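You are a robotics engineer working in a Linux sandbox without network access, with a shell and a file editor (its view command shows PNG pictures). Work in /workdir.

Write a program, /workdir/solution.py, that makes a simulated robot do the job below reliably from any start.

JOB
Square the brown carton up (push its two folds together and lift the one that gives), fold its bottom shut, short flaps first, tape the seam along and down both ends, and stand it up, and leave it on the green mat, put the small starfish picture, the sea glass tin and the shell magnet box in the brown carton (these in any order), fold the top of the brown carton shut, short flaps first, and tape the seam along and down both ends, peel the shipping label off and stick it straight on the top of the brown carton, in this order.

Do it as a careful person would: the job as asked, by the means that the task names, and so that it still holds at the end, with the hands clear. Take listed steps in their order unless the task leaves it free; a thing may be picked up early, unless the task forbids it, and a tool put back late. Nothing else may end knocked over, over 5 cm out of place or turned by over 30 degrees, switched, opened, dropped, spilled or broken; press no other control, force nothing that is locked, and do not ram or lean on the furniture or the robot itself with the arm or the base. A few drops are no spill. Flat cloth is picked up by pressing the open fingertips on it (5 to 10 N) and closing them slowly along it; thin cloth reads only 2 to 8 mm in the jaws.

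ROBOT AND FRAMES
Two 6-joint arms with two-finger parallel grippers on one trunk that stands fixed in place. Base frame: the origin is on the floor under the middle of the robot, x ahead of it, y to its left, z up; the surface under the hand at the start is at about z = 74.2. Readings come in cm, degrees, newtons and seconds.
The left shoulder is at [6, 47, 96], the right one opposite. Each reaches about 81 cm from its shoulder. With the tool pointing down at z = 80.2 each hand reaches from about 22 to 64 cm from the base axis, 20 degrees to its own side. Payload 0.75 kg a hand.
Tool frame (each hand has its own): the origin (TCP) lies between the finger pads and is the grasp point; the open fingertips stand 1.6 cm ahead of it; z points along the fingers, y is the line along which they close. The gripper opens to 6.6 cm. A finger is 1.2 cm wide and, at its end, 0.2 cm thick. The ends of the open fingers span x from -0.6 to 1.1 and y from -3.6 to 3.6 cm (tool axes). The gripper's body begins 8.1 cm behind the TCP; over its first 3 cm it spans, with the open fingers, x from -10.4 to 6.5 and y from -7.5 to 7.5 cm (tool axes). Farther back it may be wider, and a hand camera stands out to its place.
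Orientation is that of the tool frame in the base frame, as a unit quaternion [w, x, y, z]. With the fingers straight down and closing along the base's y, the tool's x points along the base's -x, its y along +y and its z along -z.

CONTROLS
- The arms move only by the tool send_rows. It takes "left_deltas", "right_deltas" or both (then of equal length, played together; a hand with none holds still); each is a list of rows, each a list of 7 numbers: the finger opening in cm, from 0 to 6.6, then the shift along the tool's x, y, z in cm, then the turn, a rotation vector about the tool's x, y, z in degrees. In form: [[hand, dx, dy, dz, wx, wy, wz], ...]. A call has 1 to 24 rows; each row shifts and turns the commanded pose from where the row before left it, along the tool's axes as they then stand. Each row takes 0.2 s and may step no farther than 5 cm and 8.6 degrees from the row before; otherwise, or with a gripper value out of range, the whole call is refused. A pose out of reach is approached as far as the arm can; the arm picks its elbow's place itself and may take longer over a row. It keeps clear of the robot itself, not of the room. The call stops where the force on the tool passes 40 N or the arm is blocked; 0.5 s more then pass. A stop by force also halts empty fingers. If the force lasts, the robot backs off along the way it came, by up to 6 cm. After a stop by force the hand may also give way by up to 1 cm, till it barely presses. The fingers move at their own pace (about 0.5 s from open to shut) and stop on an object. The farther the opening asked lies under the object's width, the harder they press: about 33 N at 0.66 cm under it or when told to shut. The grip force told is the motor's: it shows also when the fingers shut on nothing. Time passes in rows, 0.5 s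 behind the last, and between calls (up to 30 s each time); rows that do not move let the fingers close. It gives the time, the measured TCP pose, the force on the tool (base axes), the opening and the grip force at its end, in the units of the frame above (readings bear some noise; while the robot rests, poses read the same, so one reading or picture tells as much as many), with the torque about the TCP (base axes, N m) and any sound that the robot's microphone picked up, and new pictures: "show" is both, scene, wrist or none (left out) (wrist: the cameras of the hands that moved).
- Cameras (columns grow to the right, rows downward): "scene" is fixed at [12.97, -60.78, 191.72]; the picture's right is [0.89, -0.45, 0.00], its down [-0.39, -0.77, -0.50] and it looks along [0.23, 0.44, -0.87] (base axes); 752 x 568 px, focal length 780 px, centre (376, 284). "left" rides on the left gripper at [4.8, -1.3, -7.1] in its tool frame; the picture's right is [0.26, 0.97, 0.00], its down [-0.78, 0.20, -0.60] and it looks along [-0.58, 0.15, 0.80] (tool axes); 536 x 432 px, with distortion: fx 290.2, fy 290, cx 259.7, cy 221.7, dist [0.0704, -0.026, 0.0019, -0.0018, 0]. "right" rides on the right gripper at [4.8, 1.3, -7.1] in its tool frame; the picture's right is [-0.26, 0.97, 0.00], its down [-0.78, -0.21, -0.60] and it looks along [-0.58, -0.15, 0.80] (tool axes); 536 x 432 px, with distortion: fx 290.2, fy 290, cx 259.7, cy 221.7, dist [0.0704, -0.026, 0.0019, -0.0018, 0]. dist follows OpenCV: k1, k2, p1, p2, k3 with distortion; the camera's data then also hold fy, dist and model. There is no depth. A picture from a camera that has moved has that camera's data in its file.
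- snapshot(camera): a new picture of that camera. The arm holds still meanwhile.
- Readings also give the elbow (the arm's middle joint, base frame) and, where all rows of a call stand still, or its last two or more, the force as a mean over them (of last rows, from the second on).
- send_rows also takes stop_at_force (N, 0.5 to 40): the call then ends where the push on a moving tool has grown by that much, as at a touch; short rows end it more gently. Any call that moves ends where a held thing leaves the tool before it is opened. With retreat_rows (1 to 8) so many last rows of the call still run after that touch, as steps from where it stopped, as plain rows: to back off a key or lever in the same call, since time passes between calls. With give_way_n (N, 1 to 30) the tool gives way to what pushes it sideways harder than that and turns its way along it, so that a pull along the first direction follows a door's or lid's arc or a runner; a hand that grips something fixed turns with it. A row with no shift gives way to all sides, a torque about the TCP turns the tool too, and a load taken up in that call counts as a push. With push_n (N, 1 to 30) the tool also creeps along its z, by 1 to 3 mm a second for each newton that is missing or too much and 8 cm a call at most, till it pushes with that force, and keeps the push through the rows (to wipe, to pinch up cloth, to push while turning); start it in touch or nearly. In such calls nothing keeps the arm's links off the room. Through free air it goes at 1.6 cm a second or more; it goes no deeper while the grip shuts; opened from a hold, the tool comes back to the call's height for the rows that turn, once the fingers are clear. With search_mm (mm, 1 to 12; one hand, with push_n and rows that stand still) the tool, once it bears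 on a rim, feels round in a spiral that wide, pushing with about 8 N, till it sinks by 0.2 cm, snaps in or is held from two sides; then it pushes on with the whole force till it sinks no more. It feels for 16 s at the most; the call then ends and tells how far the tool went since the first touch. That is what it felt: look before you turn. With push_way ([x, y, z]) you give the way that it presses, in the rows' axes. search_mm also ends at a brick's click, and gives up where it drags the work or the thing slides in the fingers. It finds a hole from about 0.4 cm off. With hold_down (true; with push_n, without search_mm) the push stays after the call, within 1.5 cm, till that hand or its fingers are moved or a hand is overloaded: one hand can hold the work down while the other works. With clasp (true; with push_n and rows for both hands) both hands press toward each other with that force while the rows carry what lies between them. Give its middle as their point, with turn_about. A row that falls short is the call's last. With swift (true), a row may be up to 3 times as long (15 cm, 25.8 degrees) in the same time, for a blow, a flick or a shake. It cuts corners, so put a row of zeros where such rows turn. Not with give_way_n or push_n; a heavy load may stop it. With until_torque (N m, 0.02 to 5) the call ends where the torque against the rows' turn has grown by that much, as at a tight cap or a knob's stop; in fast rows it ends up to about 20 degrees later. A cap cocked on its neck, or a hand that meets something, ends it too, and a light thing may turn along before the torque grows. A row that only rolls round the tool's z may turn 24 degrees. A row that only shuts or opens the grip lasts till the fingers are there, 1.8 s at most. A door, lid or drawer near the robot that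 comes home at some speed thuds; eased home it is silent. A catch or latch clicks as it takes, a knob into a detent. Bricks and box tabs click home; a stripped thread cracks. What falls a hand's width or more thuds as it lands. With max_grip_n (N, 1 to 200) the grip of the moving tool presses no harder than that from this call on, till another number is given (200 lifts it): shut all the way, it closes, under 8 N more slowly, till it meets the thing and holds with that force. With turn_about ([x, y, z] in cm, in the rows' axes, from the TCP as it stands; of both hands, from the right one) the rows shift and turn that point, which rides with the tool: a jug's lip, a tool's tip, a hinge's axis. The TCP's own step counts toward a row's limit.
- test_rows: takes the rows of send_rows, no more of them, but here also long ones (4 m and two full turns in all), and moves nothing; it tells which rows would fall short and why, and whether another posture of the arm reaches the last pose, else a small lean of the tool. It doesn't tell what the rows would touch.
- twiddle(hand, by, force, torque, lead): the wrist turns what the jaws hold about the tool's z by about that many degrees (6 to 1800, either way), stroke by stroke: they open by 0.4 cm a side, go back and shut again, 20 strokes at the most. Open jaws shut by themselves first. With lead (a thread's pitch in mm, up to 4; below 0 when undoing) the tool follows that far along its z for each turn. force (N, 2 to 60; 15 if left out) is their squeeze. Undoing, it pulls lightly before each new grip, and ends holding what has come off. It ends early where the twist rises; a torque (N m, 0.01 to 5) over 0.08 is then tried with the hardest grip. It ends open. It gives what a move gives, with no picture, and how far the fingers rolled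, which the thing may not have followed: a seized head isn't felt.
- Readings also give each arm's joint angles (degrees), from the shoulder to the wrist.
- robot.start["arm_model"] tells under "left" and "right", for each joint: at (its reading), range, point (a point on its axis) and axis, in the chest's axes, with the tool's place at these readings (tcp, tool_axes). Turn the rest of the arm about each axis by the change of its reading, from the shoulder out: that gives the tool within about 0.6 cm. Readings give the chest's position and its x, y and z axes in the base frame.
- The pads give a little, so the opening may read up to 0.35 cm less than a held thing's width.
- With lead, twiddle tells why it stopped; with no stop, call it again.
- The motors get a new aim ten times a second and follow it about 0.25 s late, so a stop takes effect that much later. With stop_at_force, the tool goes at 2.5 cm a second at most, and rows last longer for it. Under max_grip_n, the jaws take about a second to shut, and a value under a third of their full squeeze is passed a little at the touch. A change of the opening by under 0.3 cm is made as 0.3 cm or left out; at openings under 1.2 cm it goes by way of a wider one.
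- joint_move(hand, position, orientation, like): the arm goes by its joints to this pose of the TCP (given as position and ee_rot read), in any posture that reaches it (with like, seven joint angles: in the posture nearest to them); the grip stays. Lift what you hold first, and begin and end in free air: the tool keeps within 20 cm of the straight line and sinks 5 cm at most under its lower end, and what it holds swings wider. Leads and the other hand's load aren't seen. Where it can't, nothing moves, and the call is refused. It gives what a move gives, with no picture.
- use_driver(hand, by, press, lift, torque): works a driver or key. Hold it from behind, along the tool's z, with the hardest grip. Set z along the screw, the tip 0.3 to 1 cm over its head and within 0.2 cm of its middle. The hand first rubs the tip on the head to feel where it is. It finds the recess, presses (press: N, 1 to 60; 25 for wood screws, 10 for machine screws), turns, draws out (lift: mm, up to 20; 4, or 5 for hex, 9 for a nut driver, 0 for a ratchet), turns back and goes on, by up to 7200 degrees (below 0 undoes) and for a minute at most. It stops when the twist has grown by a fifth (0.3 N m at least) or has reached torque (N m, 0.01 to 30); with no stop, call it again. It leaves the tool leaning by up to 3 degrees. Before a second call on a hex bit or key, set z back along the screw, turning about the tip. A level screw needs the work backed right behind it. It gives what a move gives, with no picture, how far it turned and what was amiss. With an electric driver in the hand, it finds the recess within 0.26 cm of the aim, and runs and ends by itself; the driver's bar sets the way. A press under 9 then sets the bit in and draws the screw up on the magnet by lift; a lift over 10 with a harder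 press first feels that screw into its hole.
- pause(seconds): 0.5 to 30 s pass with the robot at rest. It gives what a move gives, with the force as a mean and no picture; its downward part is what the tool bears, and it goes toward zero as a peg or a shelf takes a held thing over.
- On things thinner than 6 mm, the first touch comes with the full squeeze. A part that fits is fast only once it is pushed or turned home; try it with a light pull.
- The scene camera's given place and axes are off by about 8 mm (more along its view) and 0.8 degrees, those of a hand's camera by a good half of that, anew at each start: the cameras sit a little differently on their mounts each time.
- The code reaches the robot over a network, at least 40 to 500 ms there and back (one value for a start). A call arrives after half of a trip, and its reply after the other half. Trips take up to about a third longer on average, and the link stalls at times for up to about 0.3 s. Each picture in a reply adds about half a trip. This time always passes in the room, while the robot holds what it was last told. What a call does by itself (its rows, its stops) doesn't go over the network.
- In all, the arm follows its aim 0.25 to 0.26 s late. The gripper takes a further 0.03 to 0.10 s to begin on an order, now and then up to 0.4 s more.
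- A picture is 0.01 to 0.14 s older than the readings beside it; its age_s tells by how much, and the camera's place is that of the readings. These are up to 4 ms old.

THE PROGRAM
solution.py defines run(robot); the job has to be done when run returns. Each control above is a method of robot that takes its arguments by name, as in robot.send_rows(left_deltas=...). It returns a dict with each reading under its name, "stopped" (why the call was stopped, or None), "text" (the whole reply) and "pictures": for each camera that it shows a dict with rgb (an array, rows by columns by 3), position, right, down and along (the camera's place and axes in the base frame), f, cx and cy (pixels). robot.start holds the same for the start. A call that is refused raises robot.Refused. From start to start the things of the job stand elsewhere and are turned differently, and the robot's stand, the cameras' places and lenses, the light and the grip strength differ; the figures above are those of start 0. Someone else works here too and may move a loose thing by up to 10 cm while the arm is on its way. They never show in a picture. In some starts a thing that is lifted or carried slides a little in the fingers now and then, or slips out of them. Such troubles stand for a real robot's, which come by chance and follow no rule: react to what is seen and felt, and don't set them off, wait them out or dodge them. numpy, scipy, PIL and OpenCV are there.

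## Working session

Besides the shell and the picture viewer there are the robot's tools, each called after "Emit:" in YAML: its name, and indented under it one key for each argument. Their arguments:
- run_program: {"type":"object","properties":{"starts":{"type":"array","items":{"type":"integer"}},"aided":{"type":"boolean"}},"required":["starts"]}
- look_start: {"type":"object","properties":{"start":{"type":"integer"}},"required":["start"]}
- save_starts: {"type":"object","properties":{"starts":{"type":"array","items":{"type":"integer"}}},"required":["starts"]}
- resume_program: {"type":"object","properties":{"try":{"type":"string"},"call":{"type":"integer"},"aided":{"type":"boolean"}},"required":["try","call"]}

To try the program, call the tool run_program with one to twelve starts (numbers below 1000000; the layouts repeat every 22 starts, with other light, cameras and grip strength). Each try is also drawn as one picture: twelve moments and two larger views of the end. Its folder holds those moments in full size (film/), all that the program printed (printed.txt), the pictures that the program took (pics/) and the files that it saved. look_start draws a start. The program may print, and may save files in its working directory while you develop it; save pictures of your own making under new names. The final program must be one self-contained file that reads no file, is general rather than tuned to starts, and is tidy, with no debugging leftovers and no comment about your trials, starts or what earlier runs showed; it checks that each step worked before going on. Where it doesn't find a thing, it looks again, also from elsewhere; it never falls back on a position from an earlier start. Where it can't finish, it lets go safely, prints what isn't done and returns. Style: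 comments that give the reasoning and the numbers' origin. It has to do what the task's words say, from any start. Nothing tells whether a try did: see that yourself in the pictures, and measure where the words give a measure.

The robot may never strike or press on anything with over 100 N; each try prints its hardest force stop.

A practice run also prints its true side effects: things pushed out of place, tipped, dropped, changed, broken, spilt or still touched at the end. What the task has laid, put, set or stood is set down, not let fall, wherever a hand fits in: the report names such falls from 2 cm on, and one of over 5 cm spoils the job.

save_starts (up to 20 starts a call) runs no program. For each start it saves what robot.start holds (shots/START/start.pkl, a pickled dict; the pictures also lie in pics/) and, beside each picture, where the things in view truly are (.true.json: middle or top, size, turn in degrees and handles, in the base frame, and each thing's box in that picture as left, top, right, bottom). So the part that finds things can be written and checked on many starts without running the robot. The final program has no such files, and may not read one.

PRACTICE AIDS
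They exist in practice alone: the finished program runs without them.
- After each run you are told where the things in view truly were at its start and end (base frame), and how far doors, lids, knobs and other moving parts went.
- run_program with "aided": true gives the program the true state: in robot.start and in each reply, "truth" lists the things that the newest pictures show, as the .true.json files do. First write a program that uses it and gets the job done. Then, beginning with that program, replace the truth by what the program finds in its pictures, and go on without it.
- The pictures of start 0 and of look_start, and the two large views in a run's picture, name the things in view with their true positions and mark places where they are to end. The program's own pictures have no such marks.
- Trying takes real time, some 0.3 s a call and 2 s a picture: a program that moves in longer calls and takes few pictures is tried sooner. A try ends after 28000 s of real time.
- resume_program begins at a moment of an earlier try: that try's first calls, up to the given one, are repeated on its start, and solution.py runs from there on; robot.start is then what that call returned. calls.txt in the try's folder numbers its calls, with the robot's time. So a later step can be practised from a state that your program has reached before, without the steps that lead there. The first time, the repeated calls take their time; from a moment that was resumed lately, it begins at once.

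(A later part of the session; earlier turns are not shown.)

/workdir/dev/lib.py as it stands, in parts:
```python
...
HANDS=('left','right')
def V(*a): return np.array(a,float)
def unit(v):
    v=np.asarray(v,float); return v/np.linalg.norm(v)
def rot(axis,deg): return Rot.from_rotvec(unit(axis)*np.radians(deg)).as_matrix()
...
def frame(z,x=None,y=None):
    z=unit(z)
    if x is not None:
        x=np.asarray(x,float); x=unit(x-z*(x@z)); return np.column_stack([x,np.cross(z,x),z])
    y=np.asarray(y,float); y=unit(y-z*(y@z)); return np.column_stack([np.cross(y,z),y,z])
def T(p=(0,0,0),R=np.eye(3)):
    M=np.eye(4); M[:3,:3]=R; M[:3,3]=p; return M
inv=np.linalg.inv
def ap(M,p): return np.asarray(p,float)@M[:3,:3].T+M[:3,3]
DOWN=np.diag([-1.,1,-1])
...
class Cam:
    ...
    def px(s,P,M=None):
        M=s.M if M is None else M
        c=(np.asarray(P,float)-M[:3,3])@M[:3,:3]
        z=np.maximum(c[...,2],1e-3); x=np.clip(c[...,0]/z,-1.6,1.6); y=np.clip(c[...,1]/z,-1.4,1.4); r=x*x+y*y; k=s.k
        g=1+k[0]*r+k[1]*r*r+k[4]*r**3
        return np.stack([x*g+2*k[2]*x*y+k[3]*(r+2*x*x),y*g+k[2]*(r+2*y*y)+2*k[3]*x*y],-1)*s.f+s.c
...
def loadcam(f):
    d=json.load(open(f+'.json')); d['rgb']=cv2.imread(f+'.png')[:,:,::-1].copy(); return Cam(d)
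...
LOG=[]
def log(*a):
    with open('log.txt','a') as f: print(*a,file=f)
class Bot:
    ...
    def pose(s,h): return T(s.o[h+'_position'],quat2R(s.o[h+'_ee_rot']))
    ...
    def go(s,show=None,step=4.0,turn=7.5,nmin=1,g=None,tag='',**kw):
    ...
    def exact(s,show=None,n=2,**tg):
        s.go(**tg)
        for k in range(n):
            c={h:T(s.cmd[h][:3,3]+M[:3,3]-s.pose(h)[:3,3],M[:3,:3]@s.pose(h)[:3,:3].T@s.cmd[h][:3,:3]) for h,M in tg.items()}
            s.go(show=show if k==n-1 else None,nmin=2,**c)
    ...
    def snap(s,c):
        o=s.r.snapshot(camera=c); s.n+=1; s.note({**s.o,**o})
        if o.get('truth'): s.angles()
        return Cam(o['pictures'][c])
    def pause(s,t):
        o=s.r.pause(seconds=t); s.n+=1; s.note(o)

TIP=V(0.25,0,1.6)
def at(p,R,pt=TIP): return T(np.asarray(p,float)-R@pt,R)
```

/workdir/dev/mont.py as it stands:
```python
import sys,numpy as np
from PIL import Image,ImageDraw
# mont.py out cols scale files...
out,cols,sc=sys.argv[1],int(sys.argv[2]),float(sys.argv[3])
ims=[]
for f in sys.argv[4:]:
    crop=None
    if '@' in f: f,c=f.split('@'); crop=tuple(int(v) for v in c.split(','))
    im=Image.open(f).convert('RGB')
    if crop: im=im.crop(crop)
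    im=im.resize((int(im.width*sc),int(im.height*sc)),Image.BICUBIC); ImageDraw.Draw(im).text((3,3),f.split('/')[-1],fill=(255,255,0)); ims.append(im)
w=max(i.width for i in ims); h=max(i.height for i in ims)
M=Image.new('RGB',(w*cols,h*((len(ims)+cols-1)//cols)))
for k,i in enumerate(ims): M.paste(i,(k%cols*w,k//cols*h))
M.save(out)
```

Emit:
run_program:
  starts: [7]
  aided: true

```text
start 7: the program ran to its end; ended at 42 s after 28 calls; force stops 0; side effects: order carton is still touched; order label is still touched; picture: runs/005_start7/film.png
truly, at the start (base frame, cm): brown carton middle [47.6, -3.5, 74.4], turned -98.0 degrees; green mat top [47.8, -6.5, 74.2], turned -90.0 degrees; small starfish picture middle [34.0, 24.7, 75.6], turned -88.0 degrees; brown carton inside top [43.4, -2.9, 82.0], turned -98.0 degrees; sea glass tin middle [33.1, 36.7, 75.8], turned 51.0 degrees; shell magnet box middle [43.6, 24.9, 75.6], turned -105.0 degrees; shipping label middle [67.3, 18.4, 81.5], turned -74.0 degrees; brown carton left bottom flap middle [39.9, 1.1, 75.0], turned to 0.0 degrees (shut 90.0, open 0.0); brown carton back bottom flap middle [37.0, -17.1, 75.3], turned to 0.0 degrees (shut 90.0, open 0.0); brown carton front bottom flap middle [39.0, -2.3, 74.4], turned to 0.0 degrees (shut 90.0, open 0.0); brown carton right bottom flap middle [36.9, -20.7, 74.6], turned to -0.0 degrees (shut 90.0, open 0.0); brown carton left wall middle [48.1, 0.0, 75.0], turned to 2.0 degrees (shut 90.0, open 0.0); brown carton back wall middle [45.5, -18.3, 75.3], turned to 178.0 degrees (shut 90.0, open 0.0); brown carton right wall middle [45.0, -21.8, 74.6], turned to 2.0 degrees (shut 90.0, open 0.0); brown carton left top flap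 middle [56.2, -1.1, 75.0], turned to 0.0 degrees (shut 90.0, open 0.0); label feeder middle [69.8, 19.1, 77.7], turned -74.0 degrees
truly, at the end (base frame, cm): brown carton middle [48.9, -1.3, 74.4], turned -101.0 degrees; green mat top [47.8, -6.5, 74.2], turned -90.0 degrees; brown carton inside top [44.7, -0.6, 82.1], turned -101.0 degrees; sea glass tin middle [33.1, 36.7, 75.8], turned 51.0 degrees; shell magnet box middle [43.6, 24.9, 75.6], turned -105.0 degrees; shipping label middle [67.3, 18.4, 81.5], turned -74.0 degrees; brown carton left wall middle [49.5, 2.1, 75.0], turned to 2.0 degrees (shut 90.0, open 0.0); brown carton right wall middle [45.4, -19.5, 74.6], turned to 2.0 degrees (shut 90.0, open 0.0); brown carton left top flap middle [57.6, 0.5, 75.0], turned to 0.0 degrees (shut 90.0, open 0.0); brown carton left bottom flap middle [41.4, 3.7, 75.0], turned to 0.0 degrees (shut 90.0, open 0.0); blue tape gun middle [49.0, -42.3, 76.9], turned 17.0 degrees; brown carton right bottom flap middle [37.3, -18.0, 74.6], turned to -0.0 degrees (shut 90.0, open 0.0); brown carton front top flap middle [57.4, -3.0, 74.4], turned to 0.0 degrees (shut 90.0, open 0.0); brown carton back wall middle [46.0, -16.1, 75.3], turned to 178.0 degrees (shut 90.0, open 0.0); brown carton back top flap middle [54.5, -17.7, 75.3], turned to 0.0 degrees (shut 90.0, open 0.0); brown carton back bottom flap middle [37.6, -14.4, 75.3], turned to 0.0 degrees (shut 90.0, open 0.0)
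truly, parts that move: brown carton left bottom flap turns from 90 (shut) to 0 (open) degrees: 0 at the start, 0 to 0 on the way, 0 at the end; brown carton back bottom flap turns from 90 (shut) to 0 (open) degrees: 0 at the start, 0 to 0 on the way, 0 at the end; brown carton front bottom flap turns from 90 (shut) to 0 (open) degrees: 0 at the start, 0 to 0 on the way, 0 at the end; brown carton right bottom flap turns from 90 (shut) to 0 (open) degrees: -0 at the start, -0 to -0 on the way, -0 at the end; brown carton left wall turns from 90 (shut) to 0 (open) degrees: 2 at the start, 2 to 2.2 on the way, 2 at the end; brown carton back wall turns from 90 (shut) to 0 (open) degrees: 178 at the start, 177.8 to 178 on the way, 178 at the end; brown carton right wall turns from 90 (shut) to 0 (open) degrees: 2 at the start, 2 to 2.2 on the way, 2 at the end; brown carton left top flap turns from 90 (shut) to 0 (open) degrees: 0 at the start, 0 to 0 on the way, 0 at the end
```

```bash
cd /workdir; sed 's/\[(.brown carton., //; s/(.blue tape.*//' runs/005_start7/log.txt | grep -v "^ *{" | cut -c1-130 | sed -n '7,100p'; ls runs/005_start7/pics/*_right.png | tr '\n' ' '; D=runs/005_start7/pics; python3 dev/mont.py tmp/m.png 3 1 $(ls $D/*_right.png | sed -n '2p;5p;8p') $(ls $D/*_left.png | sed -n '2p;3p;4p')
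```

```text
4  l p [49.72  9.92 75.71] e [-0.02 -0.04  0.38] [ 0.2 -0.  -0.2] F [-2.2, 1.4, 2.3] g 0.0 q [ 27  54  74  58  52 -20]  
4  r p [ 43.74 -32.08  75.79] e [-0.05  0.3   0.46] [ 0.7  0.1 -0.1] F [-1.9, -0.3, 1.1] g 0.0 q [  1  36 118  74  47 -53]  
[-12.46  -0.02   0.37] [27.69 -0.1   0.47]
5  l p [49.83  9.83 75.68] e [ 0.09 -0.13  1.35] [-0.3 -0.3 -0.2] F [-12.1, 10.5, 15.0] g 0.0 q [ 27  55  74  59  52 -20]  
5  r p [ 43.66 -31.99  74.78] e [-0.13  0.39  0.45] [ 0.8  0.3 -0. ] F [-4.1, -0.6, 2.8] g 0.0 q [  1  38 117  75  47 -55]  
[-12.37   0.11   0.35] [27.61 -0.19 -0.53]
6  l p [49.98  9.75 75.64] e [ 0.24 -0.21  2.31] [-1.  -0.5 -0.5] F [-18.3, 16.6, 25.0] g 0.0 q [ 27  55  74  60  52 -21]  
6  r p [ 43.72 -31.99  74.7 ] e [-0.07  0.39  1.37] [ 1.4 -0.3  0.4] F [-14.4, -8.8, 24.8] g 0.0 q [  1  38 117  76  48 -56]  
[-12.31   0.27   0.32] [27.6  -0.13 -0.6 ]
7  l p [49.97  9.74 75.66] e [ 0.23 -0.22  1.83] [-1.1 -0.3 -0.5] F [-14.0, 14.0, 22.8] g 0.0 q [ 27  55  74  60  52 -21]  
7  r p [ 43.52 -32.05  77.36] e [-0.27  0.33 -0.97] [ 0.6  1.5 -0.3] F [1.6, -0.5, -2.4] g 0.0 q [  1  34 118  71  48 -48]  
8  r p [ 43.57 -31.98  75.74] e [-0.22  0.4   0.51] [0.8 0.3 0.2] F [-1.6, 0.4, 1.9] g 0.0 q [  1  36 118  74  48 -54]  
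9  r p [ 43.91 -32.26  75.15] e [-0.11  0.53  0.43] [ 1.2 -0.2  0.2] F [-2.1, -0.5, 1.0] g 0.0 q [  1  37 117  74  47 -55]  
10  r p [ 43.7  -32.4   75.02] e [-0.2   0.51  0.23] [1.  0.2 0.2] F [-2.3, 0.1, 0.7] g 0.0 q [  1  37 117  73  47 -53]  
dz 0.5 0.2888518160317801
11  r p [ 44.48 -29.63  75.16] e [ 0.02 -0.68  0.37] [ 0.4  0.2 -0.8] F [-3.4, -10.1, 3.5] g 0.0 q [  6  37 116  76  44 -50]  
[-12.54   0.77   0.37] [25.19  0.31 -0.19]
12  r p [ 44.96 -29.1   75.08] e [ 0.29 -1.64  0.29] [ 0.2  0.1 -1.5] F [-8.9, -21.9, 11.4] g 0.0 q [  7  38 115  76  43 -49]  
[-13.09   1.16   0.37] [24.6   0.73 -0.27]
13  r p [ 45.2  -28.97  75.11] e [ 0.4  -2.5   0.32] [-0.1  0.2 -1.9] F [-16.1, -31.4, 15.9] g 0.0 q [  7  38 114  76  43 -48]  
[-13.23   1.24   0.38] [24.44  0.95 -0.25]
14  r p [ 44.06 -31.69  74.86] e [0.09 0.72 0.07] [1.  0.3 0.1] F [2.1, 2.1, 1.8] g 0.0 q [  2  38 116  74  46 -53]  
15  r p [ 43.54 -31.97  74.88] e [-0.25  0.41 -0.65] [ 0.7  1.2 -0.2] F [1.4, -1.1, -1.5] g 0.0 q [  1  38 117  74  47 -53]  
16  r p [ 43.57 -32.28  75.34] e [-0.48  0.52 -0.84] [ 0.9  1.6 -0.1] F [3.1, 0.6, -2.8] g 0.0 q [  1  37 118  73  47 -54]  
17  r p [ 43.58 -32.46  75.32] e [-0.69  0.44 -1.04] [1. 2. 0.] F [1.0, 0.3, -1.8] g 0.0 q [  1  37 118  73  47 -53]  
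dz 0.8 0.5938215694794025
18  r p [ 44.33 -29.42  75.6 ] e [-0.5  -0.48 -0.76] [ 0.5  1.7 -0.5] F [-2.7, -8.3, 1.4] g 0.0 q [  6  37 116  76  44 -51]  
[-12.85   1.15   0.37] [25.    0.13  0.26]
19  r p [ 44.78 -28.99  75.58] e [-0.26 -1.54 -0.78] [-0.3  1.4 -1.5] F [-4.1, -16.3, -0.2] g 0.0 q [  7  37 116  76  43 -50]  
[-13.28   1.42   0.38] [24.52  0.54  0.22]
20  r p [ 45.21 -28.43  75.73] e [ 0.04 -1.97 -0.63] [-0.5  1.1 -1.8] F [-4.9, -20.0, 0.2] g 0.0 q [  8  37 115  76  42 -49]  
[-13.88   1.8    0.38] [23.91  0.9   0.37]
21  r p [ 43.91 -31.92  75.46] e [-0.43  0.48 -0.9 ] [ 0.8  1.8 -0.2] F [2.2, 0.1, -3.3] g 0.0 q [  2  37 117  74  46 -53]  
22  r p [ 43.66 -31.93  75.58] e [-0.13  0.45 -0.25] [ 0.7  0.6 -0.1] F [1.6, 1.6, -1.7] g 0.0 q [  2  37 117  74  47 -53]  
23  r p [ 43.61 -32.29  75.51] e [-0.32  0.55 -0.57] [ 1.2  1.1 -0.1] F [1.0, -0.3, -1.8] g 0.0 q [  1  37 118  73  47 -53]  
24  r p [ 43.54 -32.42  75.55] e [-0.57  0.51 -0.84] [1.1 1.8 0.1] F [2.1, 0.0, -2.9] g 0.0 q [  1  36 118  72  47 -53]  
dz 1.1 0.8223877998513416
25  r p [ 44.12 -29.43  75.72] e [-0.55 -0.46 -0.67] [ 0.4  1.5 -0.6] F [-2.0, -7.6, 0.3] g 0.0 q [  6  36 116  75  44 -50]  
[-12.77   1.23   0.38] [25.05 -0.08  0.37]
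26  r p [ 44.81 -28.96  75.82] e [-0.07 -1.48 -0.57] [-0.1  1.  -1.4] F [-4.2, -15.9, 3.0] g 0.0 q [  7  36 115  76  43 -49]  
[-13.29   1.53   0.37] [24.49  0.56  0.46]
27  r p [ 45.14 -28.44  75.93] e [ 0.13 -1.95 -0.46] [-0.5  0.9 -1.8] F [-5.8, -22.0, 1.6] g 0.0 q [  8  36 115  76  42 -48]  
[-13.83   1.83   0.38] [23.93  0.83  0.57]
28  r p [ 43.81 -31.91  75.62] e [-0.37  0.52 -0.77] [ 0.8  1.5 -0.2] F [1.2, 0.2, -2.8] g 0.0 q [  2  36 117  73  46 -52]  
runs/005_start7/pics/000_right.png runs/005_start7/pics/007_right.png runs/005_start7/pics/013_right.png runs/005_start7/pics/014_right.png runs/005_start7/pics/016_right.png runs/005_start7/pics/022_right.png runs/005_start7/pics/023_right.png runs/005_start7/pics/024_right.png runs/005_start7/pics/030_right.png runs/005_start7/pics/031_right.png runs/005_start7/pics/032_right.png 
```

View /workdir/tmp/m.png

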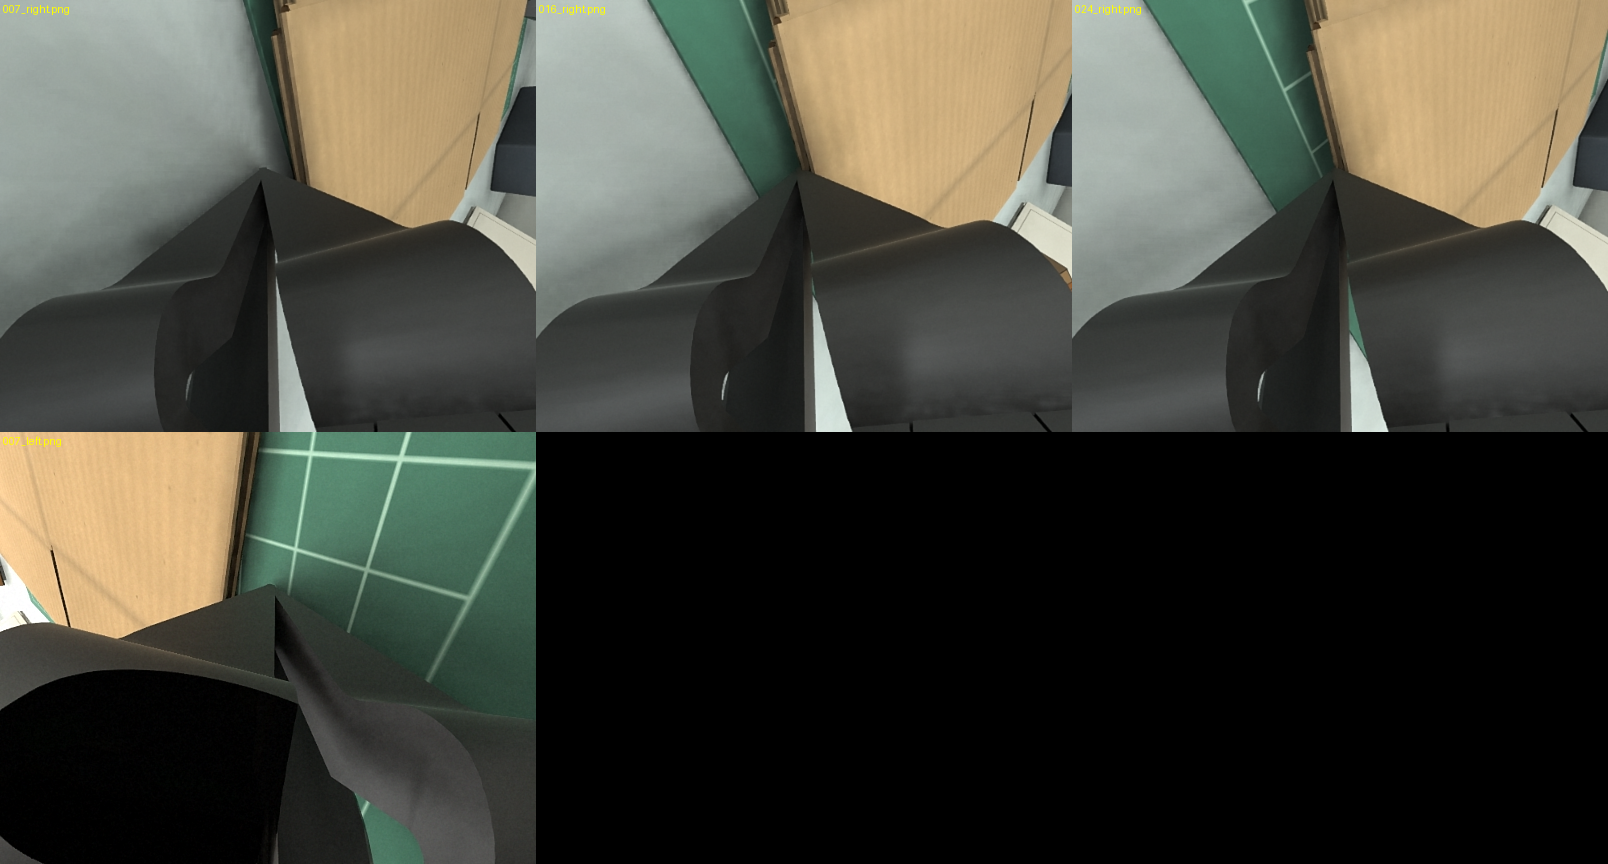

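```bash
cd /workdir; cat >> dev/lib.py <<'E'
def sh(M,d): return T(M[:3,3]+d,M[:3,:3])
E
cat > dev/e2.py <<'E'
def run(robot):
    b=Bot(robot)
    c=b.tr['brown carton']; C=T([*c['centre'][:2],74.2],rot(Z,c['yaw'])); u,v=C[:3,0],C[:3,1]
    P=lambda *a: ap(C,V(*a))
    def R(t): return frame(-Z*np.cos(np.radians(t))+u*np.sin(np.radians(t)),x=-v)
    tip=lambda h: ap(inv(C),ap(b.pose(h),TIP))
    b.go(left=at(P(-13,0,8),R(45)),right=at(P(28,0,8),R(-45)),g=0)
    b.exact(left=at(P(-11.7,0,2),R(45)),right=at(P(28,0,2),R(-45)),n=1)
    b.go(left=at(P(-11.7,0,-0.8),R(45)),step=0.5)
    zr=-0.55
    for dz in (1.1,0.85,0.6):
        b.exact(right=at(P(27,0,zr+dz),R(-45)))
        log('dz',dz,tip('right')[2]-zr)
        b.go(right=sh(b.cmd['right'],-u*2.5),left=sh(b.cmd['left'],u*0.5),step=0.4); log(tip('left'),tip('right'))
        b.go(right=sh(b.cmd['right'],-u*1.5+Z*0.5),left=sh(b.cmd['left'],u*1.5),step=0.4,show='both'); log(tip('left'),tip('right'))
        for k in range(2):
            b.go(right=sh(b.cmd['right'],Z*1.5-u*0.3),step=0.4,show='scene'); log(tip('left'),tip('right'))
        if b.tr['left wall']['now']>5: return
        b.go(right=sh(b.cmd['right'],u*6),left=sh(b.cmd['left'],-u*2),step=1)
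E
cat dev/lib.py dev/e2.py > solution.py; cat > dev/lg.sh <<'E'
#!/bin/bash
# compact log of the latest run (or given)
D=${1:-$(ls -d runs/*/ | tail -1)}
sed "s/\[('brown carton', /C/; s/('blue tape gun', /G/; s/'//g; s/: /:/g; s/, /,/g; s/  */ /g; s/\[ /[/g" $D/log.txt | cut -c1-${W:-170}
E
chmod +x dev/lg.sh
```

```text
(no output)
```

Emit:
run_program:
  starts: [7]
  aided: true

```text
start 7: the program ran to its end; ended at 16 s after 11 calls; force stops 0; side effects: order carton is still touched; order carton right is still touched; order carton back is still touched; picture: runs/006_start7/film.png
truly, at the start (base frame, cm): brown carton middle [47.6, -3.5, 74.4], turned -98.0 degrees; green mat top [47.8, -6.5, 74.2], turned -90.0 degrees; small starfish picture middle [34.0, 24.7, 75.6], turned -88.0 degrees; brown carton inside top [43.4, -2.9, 82.0], turned -98.0 degrees; sea glass tin middle [33.1, 36.7, 75.8], turned 51.0 degrees; shell magnet box middle [43.6, 24.9, 75.6], turned -105.0 degrees; shipping label middle [67.3, 18.4, 81.5], turned -74.0 degrees; brown carton left bottom flap middle [39.9, 1.1, 75.0], turned to 0.0 degrees (shut 90.0, open 0.0); brown carton back bottom flap middle [37.0, -17.1, 75.3], turned to 0.0 degrees (shut 90.0, open 0.0); brown carton front bottom flap middle [39.0, -2.3, 74.4], turned to 0.0 degrees (shut 90.0, open 0.0); brown carton right bottom flap middle [36.9, -20.7, 74.6], turned to -0.0 degrees (shut 90.0, open 0.0); brown carton left wall middle [48.1, 0.0, 75.0], turned to 2.0 degrees (shut 90.0, open 0.0); brown carton back wall middle [45.5, -18.3, 75.3], turned to 178.0 degrees (shut 90.0, open 0.0); brown carton right wall middle [45.0, -21.8, 74.6], turned to 2.0 degrees (shut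 90.0, open 0.0); brown carton left top flap middle [56.2, -1.1, 75.0], turned to 0.0 degrees (shut 90.0, open 0.0); label feeder middle [69.8, 19.1, 77.7], turned -74.0 degrees
truly, at the end (base frame, cm): brown carton middle [48.9, -2.3, 74.5], turned -98.0 degrees; green mat top [47.8, -6.5, 74.2], turned -90.0 degrees; brown carton inside top [44.7, -1.8, 82.1], turned -98.0 degrees; sea glass tin middle [33.1, 36.7, 75.8], turned 51.0 degrees; shell magnet box middle [43.6, 24.9, 75.6], turned -105.0 degrees; shipping label middle [67.3, 18.4, 81.5], turned -74.0 degrees; brown carton left wall middle [49.4, 1.2, 75.9], turned to 7.6 degrees (shut 90.0, open 0.0); brown carton right wall middle [46.1, -20.6, 75.3], turned to 7.6 degrees (shut 90.0, open 0.0); brown carton left top flap middle [57.6, 0.0, 75.9], turned to 0.0 degrees (shut 90.0, open 0.0); brown carton right bottom flap middle [38.0, -19.4, 75.3], turned to 0.0 degrees (shut 90.0, open 0.0); brown carton back wall middle [46.7, -17.1, 76.7], turned to 172.4 degrees (shut 90.0, open 0.0); brown carton left bottom flap middle [41.2, 2.4, 75.8], turned to 0.0 degrees (shut 90.0, open 0.0); blue tape gun middle [49.0, -42.3, 76.9], turned 17.0 degrees; brown carton front top flap middle [57.4, -3.6, 74.5], turned to 0.0 degrees (shut 90.0, open 0.0); brown carton back top flap middle [55.2, -18.3, 76.7], turned to 0.0 degrees (shut 90.0, open 0.0); brown carton back bottom flap middle [38.1, -15.8, 76.7], turned to 0.0 degrees (shut 90.0, open 0.0)
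truly, parts that move: brown carton left bottom flap turns from 90 (shut) to 0 (open) degrees: 0 at the start, 0 to 0 on the way, 0 at the end; brown carton back bottom flap turns from 90 (shut) to 0 (open) degrees: 0 at the start, 0 to 0 on the way, 0 at the end; brown carton front bottom flap turns from 90 (shut) to 0 (open) degrees: 0 at the start, 0 to 0 on the way, 0 at the end; brown carton right bottom flap turns from 90 (shut) to 0 (open) degrees: -0 at the start, -0 to -0 on the way, 0 at the end; brown carton left wall turns from 90 (shut) to 0 (open) degrees: 2 at the start, 2 to 7.6 on the way, 7.6 at the end; brown carton back wall turns from 90 (shut) to 0 (open) degrees: 178 at the start, 172.4 to 178 on the way, 172.4 at the end; brown carton right wall turns from 90 (shut) to 0 (open) degrees: 2 at the start, 2 to 7.6 on the way, 7.6 at the end; brown carton left top flap turns from 90 (shut) to 0 (open) degrees: 0 at the start, 0 to 0 on the way, 0 at the end
```

```bash
cd /workdir; dev/lg.sh | sed 's/ g 0.0 q.*//; s/,[a-z]*f:-*0.[0-9]//g' | tail -n +8
```

```text
5 r p [43.74 -31.09 76.36] e [-0.19 0.3 0.48] [0.6 0.1 0.2] F [-1.3,-0.2,1.6]
6 r p [43.94 -31.14 75.89] e [-0.18 0.55 0.49] [0.9 0. 0.2] F [-1.5,-0.6,1.6]
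7 r p [44.02 -31.46 75.79] e [-0.1 0.49 0.4 ] [0.9 0. 0.1] F [-3.2,-0.1,1.4]
dz 1.1 1.0088066080430622
8 l p [50.33 9.27 75.7 ] e [0.77 0.59 1.17] [-0.4 -0.6 0.8] F [-4.8,11.5,10.6]
8 r p [44.6 -30.4 75.71] e [0.13 -0.93 0.32] [0.3 -0. -0.9] F [-4.7,-13.0,3.6]
[-11.88 0.7 0.37] [25.93 0.55 0.37]
9 l p [51.24 9.4 75.72] e [1.88 2.21 1.19] [0.2 -0.9 1.9] F [-6.4,24.2,15.5]
9 r p [45.01 -30.08 75.71] e [0.34 -2.09 -0.18] [-0.2 0.6 -2.3] F [-6.2,-24.1,6.3]
 {lw:2.0,rw:2.0,bw:178.0} C[48.8,-2.4,74.4],-98.0,0),G[49.0,-42.3,76.9],17.0,0)]
[-12.15 1.61 0.38] [25.56 0.92 0.36]
10 r p [44.82 -30.02 75.79] e [0.1 -2.33 -1.6 ] [-0.7 1.8 -2.6] F [-0.8,-23.3,-2.8]
 {lw:2.0,rw:2.0,bw:178.0} C[48.8,-2.3,74.5],-99.0,0),G[49.0,-42.3,76.9],17.0,0)]
[-12.16 1.66 0.37] [25.54 0.71 0.43]
11 r p [45.1 -29.91 77.27] e [0.34 -2.52 -1.62] [-1.1 1.6 -2.7] F [-1.6,-25.0,-0.2]
 {lw:7.4,rw:7.4,bw:172.6} C[48.9,-2.3,74.5],-98.0,0),G[49.0,-42.3,76.9],17.0,0)]
[-12.16 1.67 0.35] [25.4 0.98 1.9 ]
```

```bash
cd /workdir; cat >> dev/lib.py <<'E'
def resume(robot,tr,n):
    b=Bot(robot); L=pickle.load(open(f'/workdir/runs/{tr}/log.pkl','rb'))
    n0=L[0].get('n0',0)
    b.cmd=dict(L[n-n0]['cmd']); b.n=n; LOG[0]['n0']=n; LOG[0]['cmd']=dict(b.cmd)
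    for o in L[:n-n0+1]:
        for t in o.get('truth',[]): b.tr[t['name'].replace('brown carton ','')]=t
    b.g={h:(6.6 if b.o[h+'_gripper_width']>6.4 else 0.) for h in HANDS}
    return b
def cframe(b):
    c=b.tr['brown carton']; return T([*c['centre'][:2],74.2],rot(Z,c['yaw']))
E
cat > dev/e3.py <<'E'
def run(robot):
    b=resume(robot,'006_start7',11)
    C=cframe(b); u,v=C[:3,0],C[:3,1]
    P=lambda *a: ap(C,V(*a))
    def R(t): return frame(-Z*np.cos(np.radians(t))+u*np.sin(np.radians(t)),x=-v)
    tip=lambda h: ap(inv(C),ap(b.pose(h),TIP))
    for a,r in ((18,13),(30,13.7),(45,14.2),(60,14.2),(75,14.2),(90,14.2)):
        l=dict(left=at(P(-10.9,0,-0.6),R(45))) if a==30 else {}
        b.go(right=at(P(11+r*np.cos(np.radians(a)),0,r*np.sin(np.radians(a))),R(-45)),step=0.7,show='scene',tag=str(a),**l)
    for k in range(3):
        b.go(right=sh(b.cmd['right'],u*3),step=0.7,show='scene')
    b.go(right=at(P(30,0,16),R(-45)),left=at(P(-16,0,6),R(45)),step=1,show='scene')
    b.pause(5); b.snap('scene')
E
cat dev/lib.py dev/e3.py > solution.py
```

```text
(no output)
```

Emit:
resume_program:
  try: "006_start7"
  call: 11
  aided: true

```text
start 7: the program ran to its end; ended at 42 s after 12 calls; force stops 0; side effects: none; picture: runs/007_start7/film.png
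truly, at the start (base frame, cm): brown carton middle [47.6, -3.5, 74.4], turned -98.0 degrees; green mat top [47.8, -6.5, 74.2], turned -90.0 degrees; small starfish picture middle [34.0, 24.7, 75.6], turned -88.0 degrees; brown carton inside top [43.4, -2.9, 82.0], turned -98.0 degrees; sea glass tin middle [33.1, 36.7, 75.8], turned 51.0 degrees; shell magnet box middle [43.6, 24.9, 75.6], turned -105.0 degrees; shipping label middle [67.3, 18.4, 81.5], turned -74.0 degrees; brown carton left bottom flap middle [39.9, 1.1, 75.0], turned to 0.0 degrees (shut 90.0, open 0.0); brown carton back bottom flap middle [37.0, -17.1, 75.3], turned to 0.0 degrees (shut 90.0, open 0.0); brown carton front bottom flap middle [39.0, -2.3, 74.4], turned to 0.0 degrees (shut 90.0, open 0.0); brown carton right bottom flap middle [36.9, -20.7, 74.6], turned to -0.0 degrees (shut 90.0, open 0.0); brown carton left wall middle [48.1, 0.0, 75.0], turned to 2.0 degrees (shut 90.0, open 0.0); brown carton back wall middle [45.5, -18.3, 75.3], turned to 178.0 degrees (shut 90.0, open 0.0); brown carton right wall middle [45.0, -21.8, 74.6], turned to 2.0 degrees (shut 90.0, open 0.0); brown carton left top flap middle [56.2, -1.1, 75.0], turned to 0.0 degrees (shut 90.0, open 0.0); label feeder middle [69.8, 19.1, 77.7], turned -74.0 degrees
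truly, at the end (base frame, cm): brown carton middle [49.2, -1.5, 74.4], turned -100.0 degrees; small starfish picture middle [34.0, 24.7, 75.6], turned -88.0 degrees; brown carton inside top [45.1, -0.8, 82.0], turned -100.0 degrees; sea glass tin middle [33.1, 36.7, 75.8], turned 51.0 degrees; shell magnet box middle [43.6, 24.9, 75.6], turned -105.0 degrees; shipping label middle [67.3, 18.4, 81.5], turned -74.0 degrees; brown carton left wall middle [50.0, 3.0, 78.5], turned to 30.5 degrees (shut 90.0, open 0.0); brown carton left bottom flap middle [41.9, 4.4, 78.5], turned to 0.0 degrees (shut 90.0, open 0.0); brown carton left top flap middle [58.1, 1.6, 78.5], turned to 0.0 degrees (shut 90.0, open 0.0); blue tape gun middle [49.0, -42.3, 76.9], turned 17.0 degrees; brown carton right wall middle [46.2, -18.9, 78.2], turned to 30.5 degrees (shut 90.0, open 0.0); brown carton front bottom flap middle [40.7, -0.1, 74.4], turned to 0.1 degrees (shut 90.0, open 0.0); label feeder middle [69.8, 19.1, 77.7], turned -74.0 degrees; brown carton back wall middle [47.0, -14.3, 82.4], turned to 149.5 degrees (shut 90.0, open 0.0); brown carton right bottom flap middle [38.1, -17.5, 78.2], turned to 0.0 degrees (shut 90.0, open 0.0); brown carton back top flap middle [55.5, -15.7, 82.4], turned to 0.0 degrees (shut 90.0, open 0.0)
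truly, parts that move: brown carton left bottom flap turns from 90 (shut) to 0 (open) degrees: 0 at the start, 0 to 0 on the way, 0 at the end; brown carton back bottom flap turns from 90 (shut) to 0 (open) degrees: 0 at the start, 0 to 0 on the way, 0 at the end; brown carton front bottom flap turns from 90 (shut) to 0 (open) degrees: 0 at the start, 0 to 0.1 on the way, 0.1 at the end; brown carton right bottom flap turns from 90 (shut) to 0 (open) degrees: -0 at the start, -0 to -0 on the way, 0 at the end; brown carton left wall turns from 90 (shut) to 0 (open) degrees: 2 at the start, 2 to 87.6 on the way, 30.5 at the end; brown carton back wall turns from 90 (shut) to 0 (open) degrees: 178 at the start, 92.4 to 178 on the way, 149.5 at the end; brown carton right wall turns from 90 (shut) to 0 (open) degrees: 2 at the start, 2 to 87.6 on the way, 30.5 at the end; brown carton left top flap turns from 90 (shut) to 0 (open) degrees: 0 at the start, 0 to 0 on the way, 0 at the end
```

```bash
cd /workdir; dev/lg.sh | sed 's/ g 0.0 q.*//; s/,[a-z]*f:-*0.[0-9]//g'
```

```text
12 18 r p [46.09 -29.67 78.03] e [0.35 -3.08 -1.32] [-1.6 1.1 -2.8] F [-7.0,-32.1,4.0]
 {lw:10.4,bw:169.6} C[49.3,-2.2,74.5],-97.0,0),G[49.0,-42.3,76.9],17.0,0)]
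13 30 l p [51.9 10.48 75.72] e [1.08 0.9 0.99] [-0.1 -1.3 1. ] F [-5.0,12.1,9.6]
13 30 r p [45.92 -27.87 80.92] e [0.11 -1.77 -1.26] [-0.3 1.8 -2.1] F [-2.1,-15.3,1.4]
 {lw:21.8,bw:158.2} C[49.4,-1.3,74.5],-98.0,0)]
14 45 r p [46.36 -25.69 84.67] e [0.3 -1.4 -0.7] [0.1 1.5 -1.8] F [-2.1,-12.5,6.2]
 {lw:37.9,rw:37.9,bw:142.1} C[49.5,-1.2,74.5],-98.0,0)]
15 60 r p [46.98 -22.59 87.74] e [0.51 -1.21 0.11] [0.8 0.7 -1.5] F [-3.3,-12.9,10.8]
 {lw:54.4,rw:54.4,bw:125.6} C[49.6,-1.2,74.5],-98.0,0)]
16 75 r p [47.36 -18.52 90.03] e [0.41 -0.53 0.98] [1.2 -0.4 -0.8] F [-1.8,-4.9,5.3]
 {lw:72.4,rw:72.4,bw:107.6} C[49.5,-1.3,74.5],-99.0,1)]
17 90 r p [47.91 -14.69 90.86] e [0.45 -0.34 1.33] [1.5 -0.6 -0.8] F [-1.0,-3.9,6.9]
 {lw:87.6,rw:87.6,bw:92.4} C[49.5,-1.3,74.5],-99.0,1)]
18 r p [47.54 -17.13 90.45] e [0.5 0.19 0.92] [1.4 -0.2 -0.6] F [0.5,-3.2,10.7]
 {lw:78.1,rw:78.1,bw:101.9} C[49.5,-1.3,74.5],-99.0,1)]
19 r p [47.03 -20.31 89.26] e [0.41 -0.02 -0.27] [0.6 0.6 -0.5] F [2.6,-3.1,3.7]
 {lw:64.7,rw:64.7,bw:115.3} C[49.5,-1.3,74.5],-99.0,1)]
20 r p [46.14 -22.96 88.38] e [-0.07 0.3 -1.15] [0.3 1.7 -0.1] F [2.4,2.0,-1.8]
 {lw:31.0,bw:149.0,rw:31.0} C[49.2,-1.5,74.4],-100.0,0)]
21 l p [51.17 14.42 79.54] e [-0.36 -0.21 -1.79] [0.5 1.3 -0.2] F [3.5,-2.5,-2.6]
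21 r p [44.82 -32.9 90.36] e [0.01 0.26 -0.97] [0.8 1.5 -0.2] F [3.2,-0.1,-1.6]
 {lw:30.5,rw:30.5,bw:149.5} C[49.2,-1.5,74.4],-100.0,0),G[49.0,-42.3,76.9],17.0,0)]
 {lw:30.5,rw:30.5,bw:149.5} C[49.2,-1.5,74.4],-100.0,0),G[49.0,-42.3,76.9],17.0,0)]
```

```bash
cd /workdir
cat > tmp/t.py <<'E'
import sys; sys.path.insert(0,'dev')
from lib import *
def gview(c,G,z,res=0.025):
    xs=np.arange(-18,18,res); ys=np.arange(9,-9,-res)
    P=np.stack(np.broadcast_arrays(xs[None,:],ys[:,None],z),-1); uv=c.px(ap(G,P)).astype(np.float32)
    im=cv2.remap(c.img,uv[...,0],uv[...,1],cv2.INTER_CUBIC)
    for x in range(-18,18,2):
        for y in range(-8,9,2): cv2.circle(im,(int((x+18)/res),int((9-y)/res)),4 if x==0 or y==0 else 2,(255,0,0),-1)
    return im
c=loadcam('runs/003_start0/pics/008_scene'); G=T([48.7,-40.3,0],rot(Z,26))
a=gview(c,G,79.5)
c=loadcam('shots/7/pics/000_scene'); G=T([49.0,-42.3,0],rot(Z,17))
b=gview(c,G,79.5)
cv2.imwrite('tmp/m.png',np.vstack([a,b])[:,:,::-1])
E
python3 tmp/t.py
```

```text
(no output)
```

View /workdir/tmp/m.png

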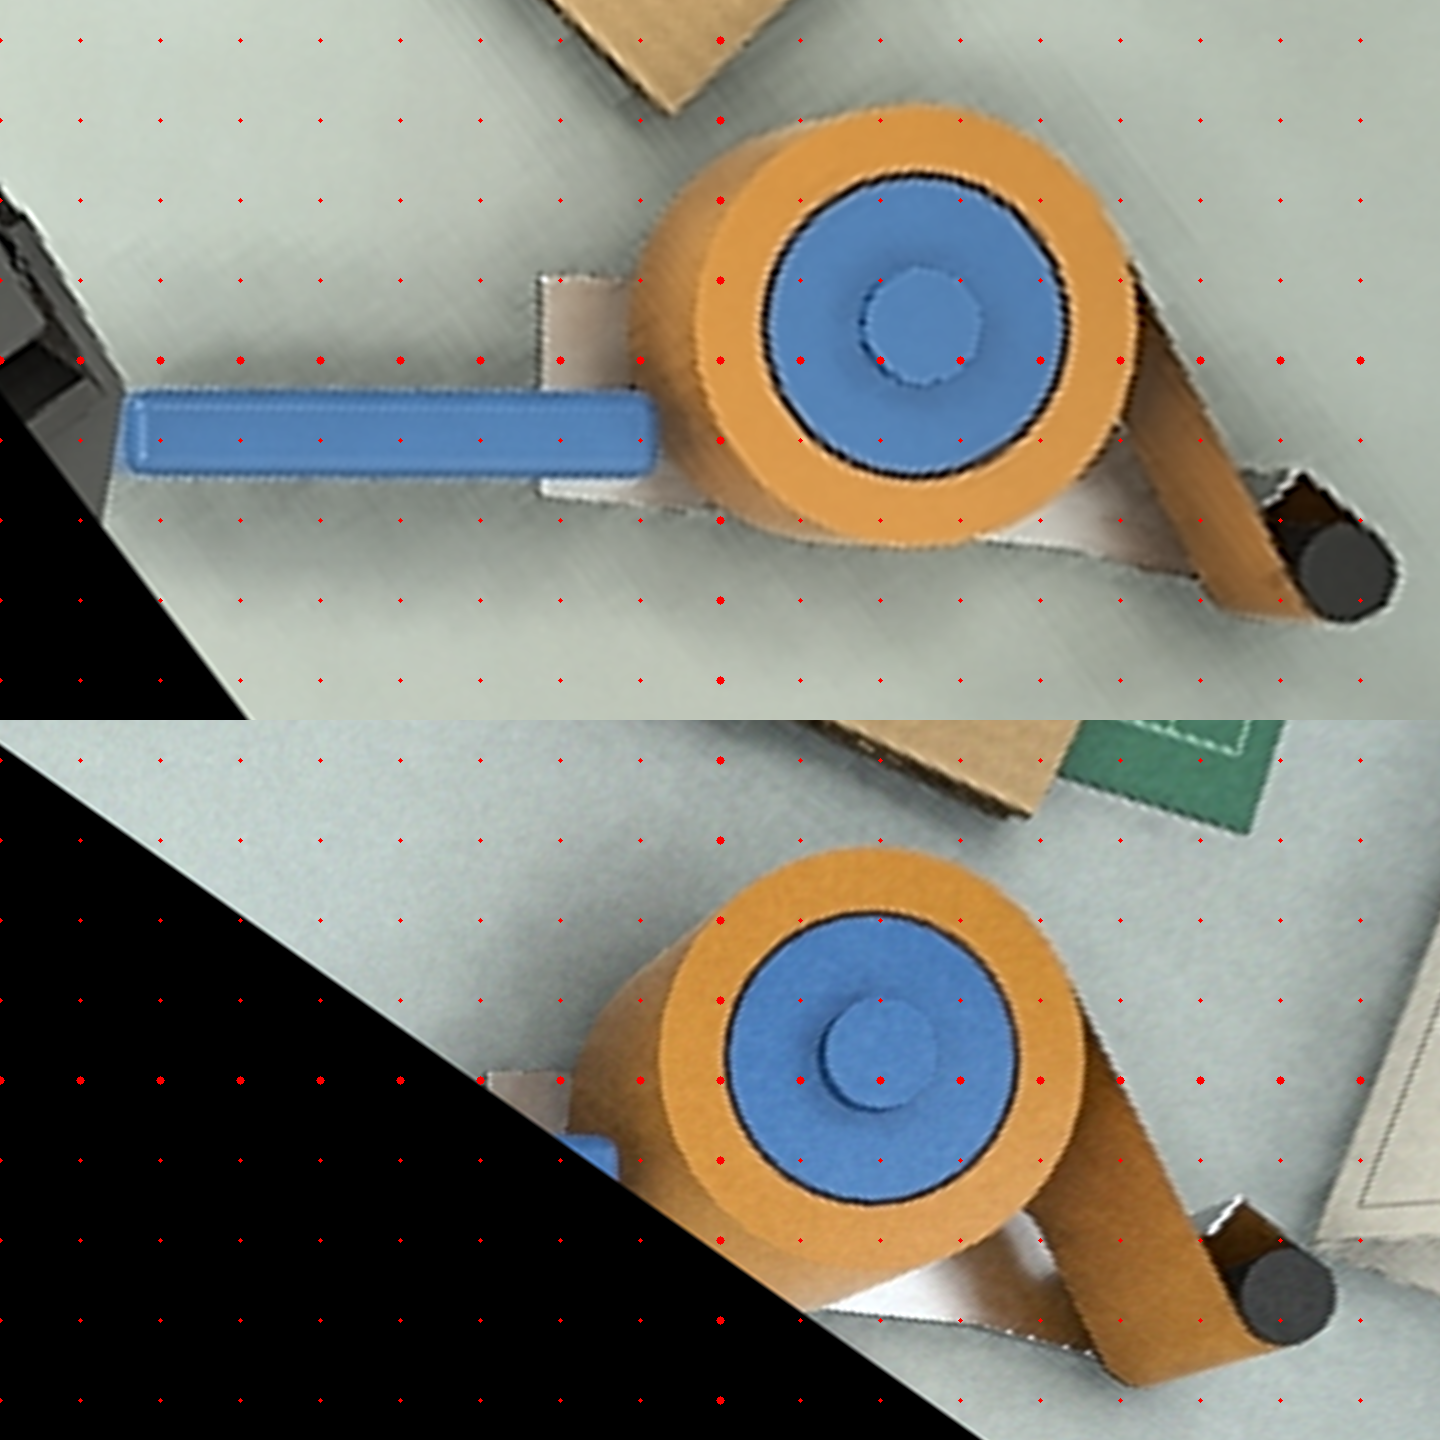

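```bash
cd /workdir
cat > dev/e4.py <<'E'
def run(robot):
    b=Bot(robot)
    b.go(right=T([35,-42,100],DOWN),left=T([40,12,92],DOWN),show='both')
    g=b.tr['blue tape gun']; G=T(g['centre'],rot(Z,g['yaw']))
    H=T([-5.5,-1.7,-0.8],DOWN)   # tool in gun frame
    b.go(right=sh(G@H,Z*8))
    b.exact(right=sh(G@H,Z*4),n=1,show='wrist')
    b.go(right=sh(b.cmd['right'],-Z*4),step=1,show='wrist')
    b.go(right=b.cmd['right'],g=0,nmin=5,show='wrist')
    b.go(right=sh(b.cmd['right'],Z*12),step=2,show='both'); log(b.tr['blue tape gun'])
    RO=V(14.15,-5.1,0)
    def gun(p,head,phi):
        t=rot(Z,head)@X; R=np.column_stack([-Z,-t,np.cross(-Z,-t)])@rot(Z,-phi)
        return T(np.asarray(p)-R@RO,R)@H
    b.go(right=sh(b.cmd['right'],Z*12),step=2)
    b.go(right=gun([44,-22,86],120,0),step=2,turn=5,show='both'); log(b.tr['blue tape gun'])
    def look(p,tgt):
        R=frame(unit(V(*tgt)-V(*p)),x=-Z); Rc=R@rot(Y,36)@rot(X,0)
        return T(V(*p)-Rc@V(4.8,-1.3,-7.1),Rc)
    b.go(left=look([42,-2,98],[44,-22,88]),show='wrist')
    b.go(left=look([32,-8,98],[44,-22,86]),show='wrist')
E
cat dev/lib.py dev/e4.py > solution.py
```

```text
(no output)
```

Emit:
run_program:
  starts: [7]
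  aided: true

```text
start 7: the program ran to its end; ended at 27 s after 12 calls; force stops 0; side effects: order gun is still touched; picture: runs/008_start7/film.png
truly, at the start (base frame, cm): brown carton middle [47.6, -3.5, 74.4], turned -98.0 degrees; green mat top [47.8, -6.5, 74.2], turned -90.0 degrees; small starfish picture middle [34.0, 24.7, 75.6], turned -88.0 degrees; brown carton inside top [43.4, -2.9, 82.0], turned -98.0 degrees; sea glass tin middle [33.1, 36.7, 75.8], turned 51.0 degrees; shell magnet box middle [43.6, 24.9, 75.6], turned -105.0 degrees; shipping label middle [67.3, 18.4, 81.5], turned -74.0 degrees; brown carton left bottom flap middle [39.9, 1.1, 75.0], turned to 0.0 degrees (shut 90.0, open 0.0); brown carton back bottom flap middle [37.0, -17.1, 75.3], turned to 0.0 degrees (shut 90.0, open 0.0); brown carton front bottom flap middle [39.0, -2.3, 74.4], turned to 0.0 degrees (shut 90.0, open 0.0); brown carton right bottom flap middle [36.9, -20.7, 74.6], turned to -0.0 degrees (shut 90.0, open 0.0); brown carton left wall middle [48.1, 0.0, 75.0], turned to 2.0 degrees (shut 90.0, open 0.0); brown carton back wall middle [45.5, -18.3, 75.3], turned to 178.0 degrees (shut 90.0, open 0.0); brown carton right wall middle [45.0, -21.8, 74.6], turned to 2.0 degrees (shut 90.0, open 0.0); brown carton left top flap middle [56.2, -1.1, 75.0], turned to 0.0 degrees (shut 90.0, open 0.0); label feeder middle [69.8, 19.1, 77.7], turned -74.0 degrees
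truly, at the end (base frame, cm): green mat top [47.8, -6.5, 74.2], turned -90.0 degrees; small starfish picture middle [34.0, 24.7, 75.6], turned -88.0 degrees; brown carton inside top [43.4, -2.9, 82.0], turned -98.0 degrees; sea glass tin middle [33.1, 36.7, 75.8], turned 51.0 degrees; shell magnet box middle [43.6, 24.9, 75.6], turned -105.0 degrees; shipping label middle [67.3, 18.4, 81.5], turned -74.0 degrees; blue tape gun middle [50.4, -23.8, 99.8], turned 32.0 degrees; brown carton back bottom flap middle [37.0, -17.1, 75.3], turned to 0.0 degrees (shut 90.0, open 0.0); brown carton back wall middle [45.5, -18.3, 75.3], turned to 178.0 degrees (shut 90.0, open 0.0); brown carton left bottom flap middle [39.9, 1.1, 75.0], turned to 0.0 degrees (shut 90.0, open 0.0); brown carton left wall middle [48.1, 0.0, 75.0], turned to 2.0 degrees (shut 90.0, open 0.0); brown carton right bottom flap middle [36.9, -20.7, 74.6], turned to -0.0 degrees (shut 90.0, open 0.0); brown carton right wall middle [45.0, -21.8, 74.6], turned to 2.0 degrees (shut 90.0, open 0.0); brown carton front top flap middle [56.1, -4.7, 74.4], turned to 0.0 degrees (shut 90.0, open 0.0); brown carton back top flap middle [54.1, -19.5, 75.3], turned to 0.0 degrees (shut 90.0, open 0.0); brown carton left top flap middle [56.2, -1.1, 75.0], turned to 0.0 degrees (shut 90.0, open 0.0)
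truly, parts that move: brown carton left bottom flap turns from 90 (shut) to 0 (open) degrees: 0 at the start, 0 to 0 on the way, 0 at the end; brown carton back bottom flap turns from 90 (shut) to 0 (open) degrees: 0 at the start, 0 to 0 on the way, 0 at the end; brown carton front bottom flap turns from 90 (shut) to 0 (open) degrees: 0 at the start, 0 to 0 on the way, 0 at the end; brown carton right bottom flap turns from 90 (shut) to 0 (open) degrees: -0 at the start, -0 to -0 on the way, -0 at the end; brown carton left wall turns from 90 (shut) to 0 (open) degrees: 2 at the start, 2 to 2 on the way, 2 at the end; brown carton back wall turns from 90 (shut) to 0 (open) degrees: 178 at the start, 178 to 178 on the way, 178 at the end; brown carton right wall turns from 90 (shut) to 0 (open) degrees: 2 at the start, 2 to 2 on the way, 2 at the end; brown carton left top flap turns from 90 (shut) to 0 (open) degrees: 0 at the start, 0 to 0 on the way, 0 at the end
```

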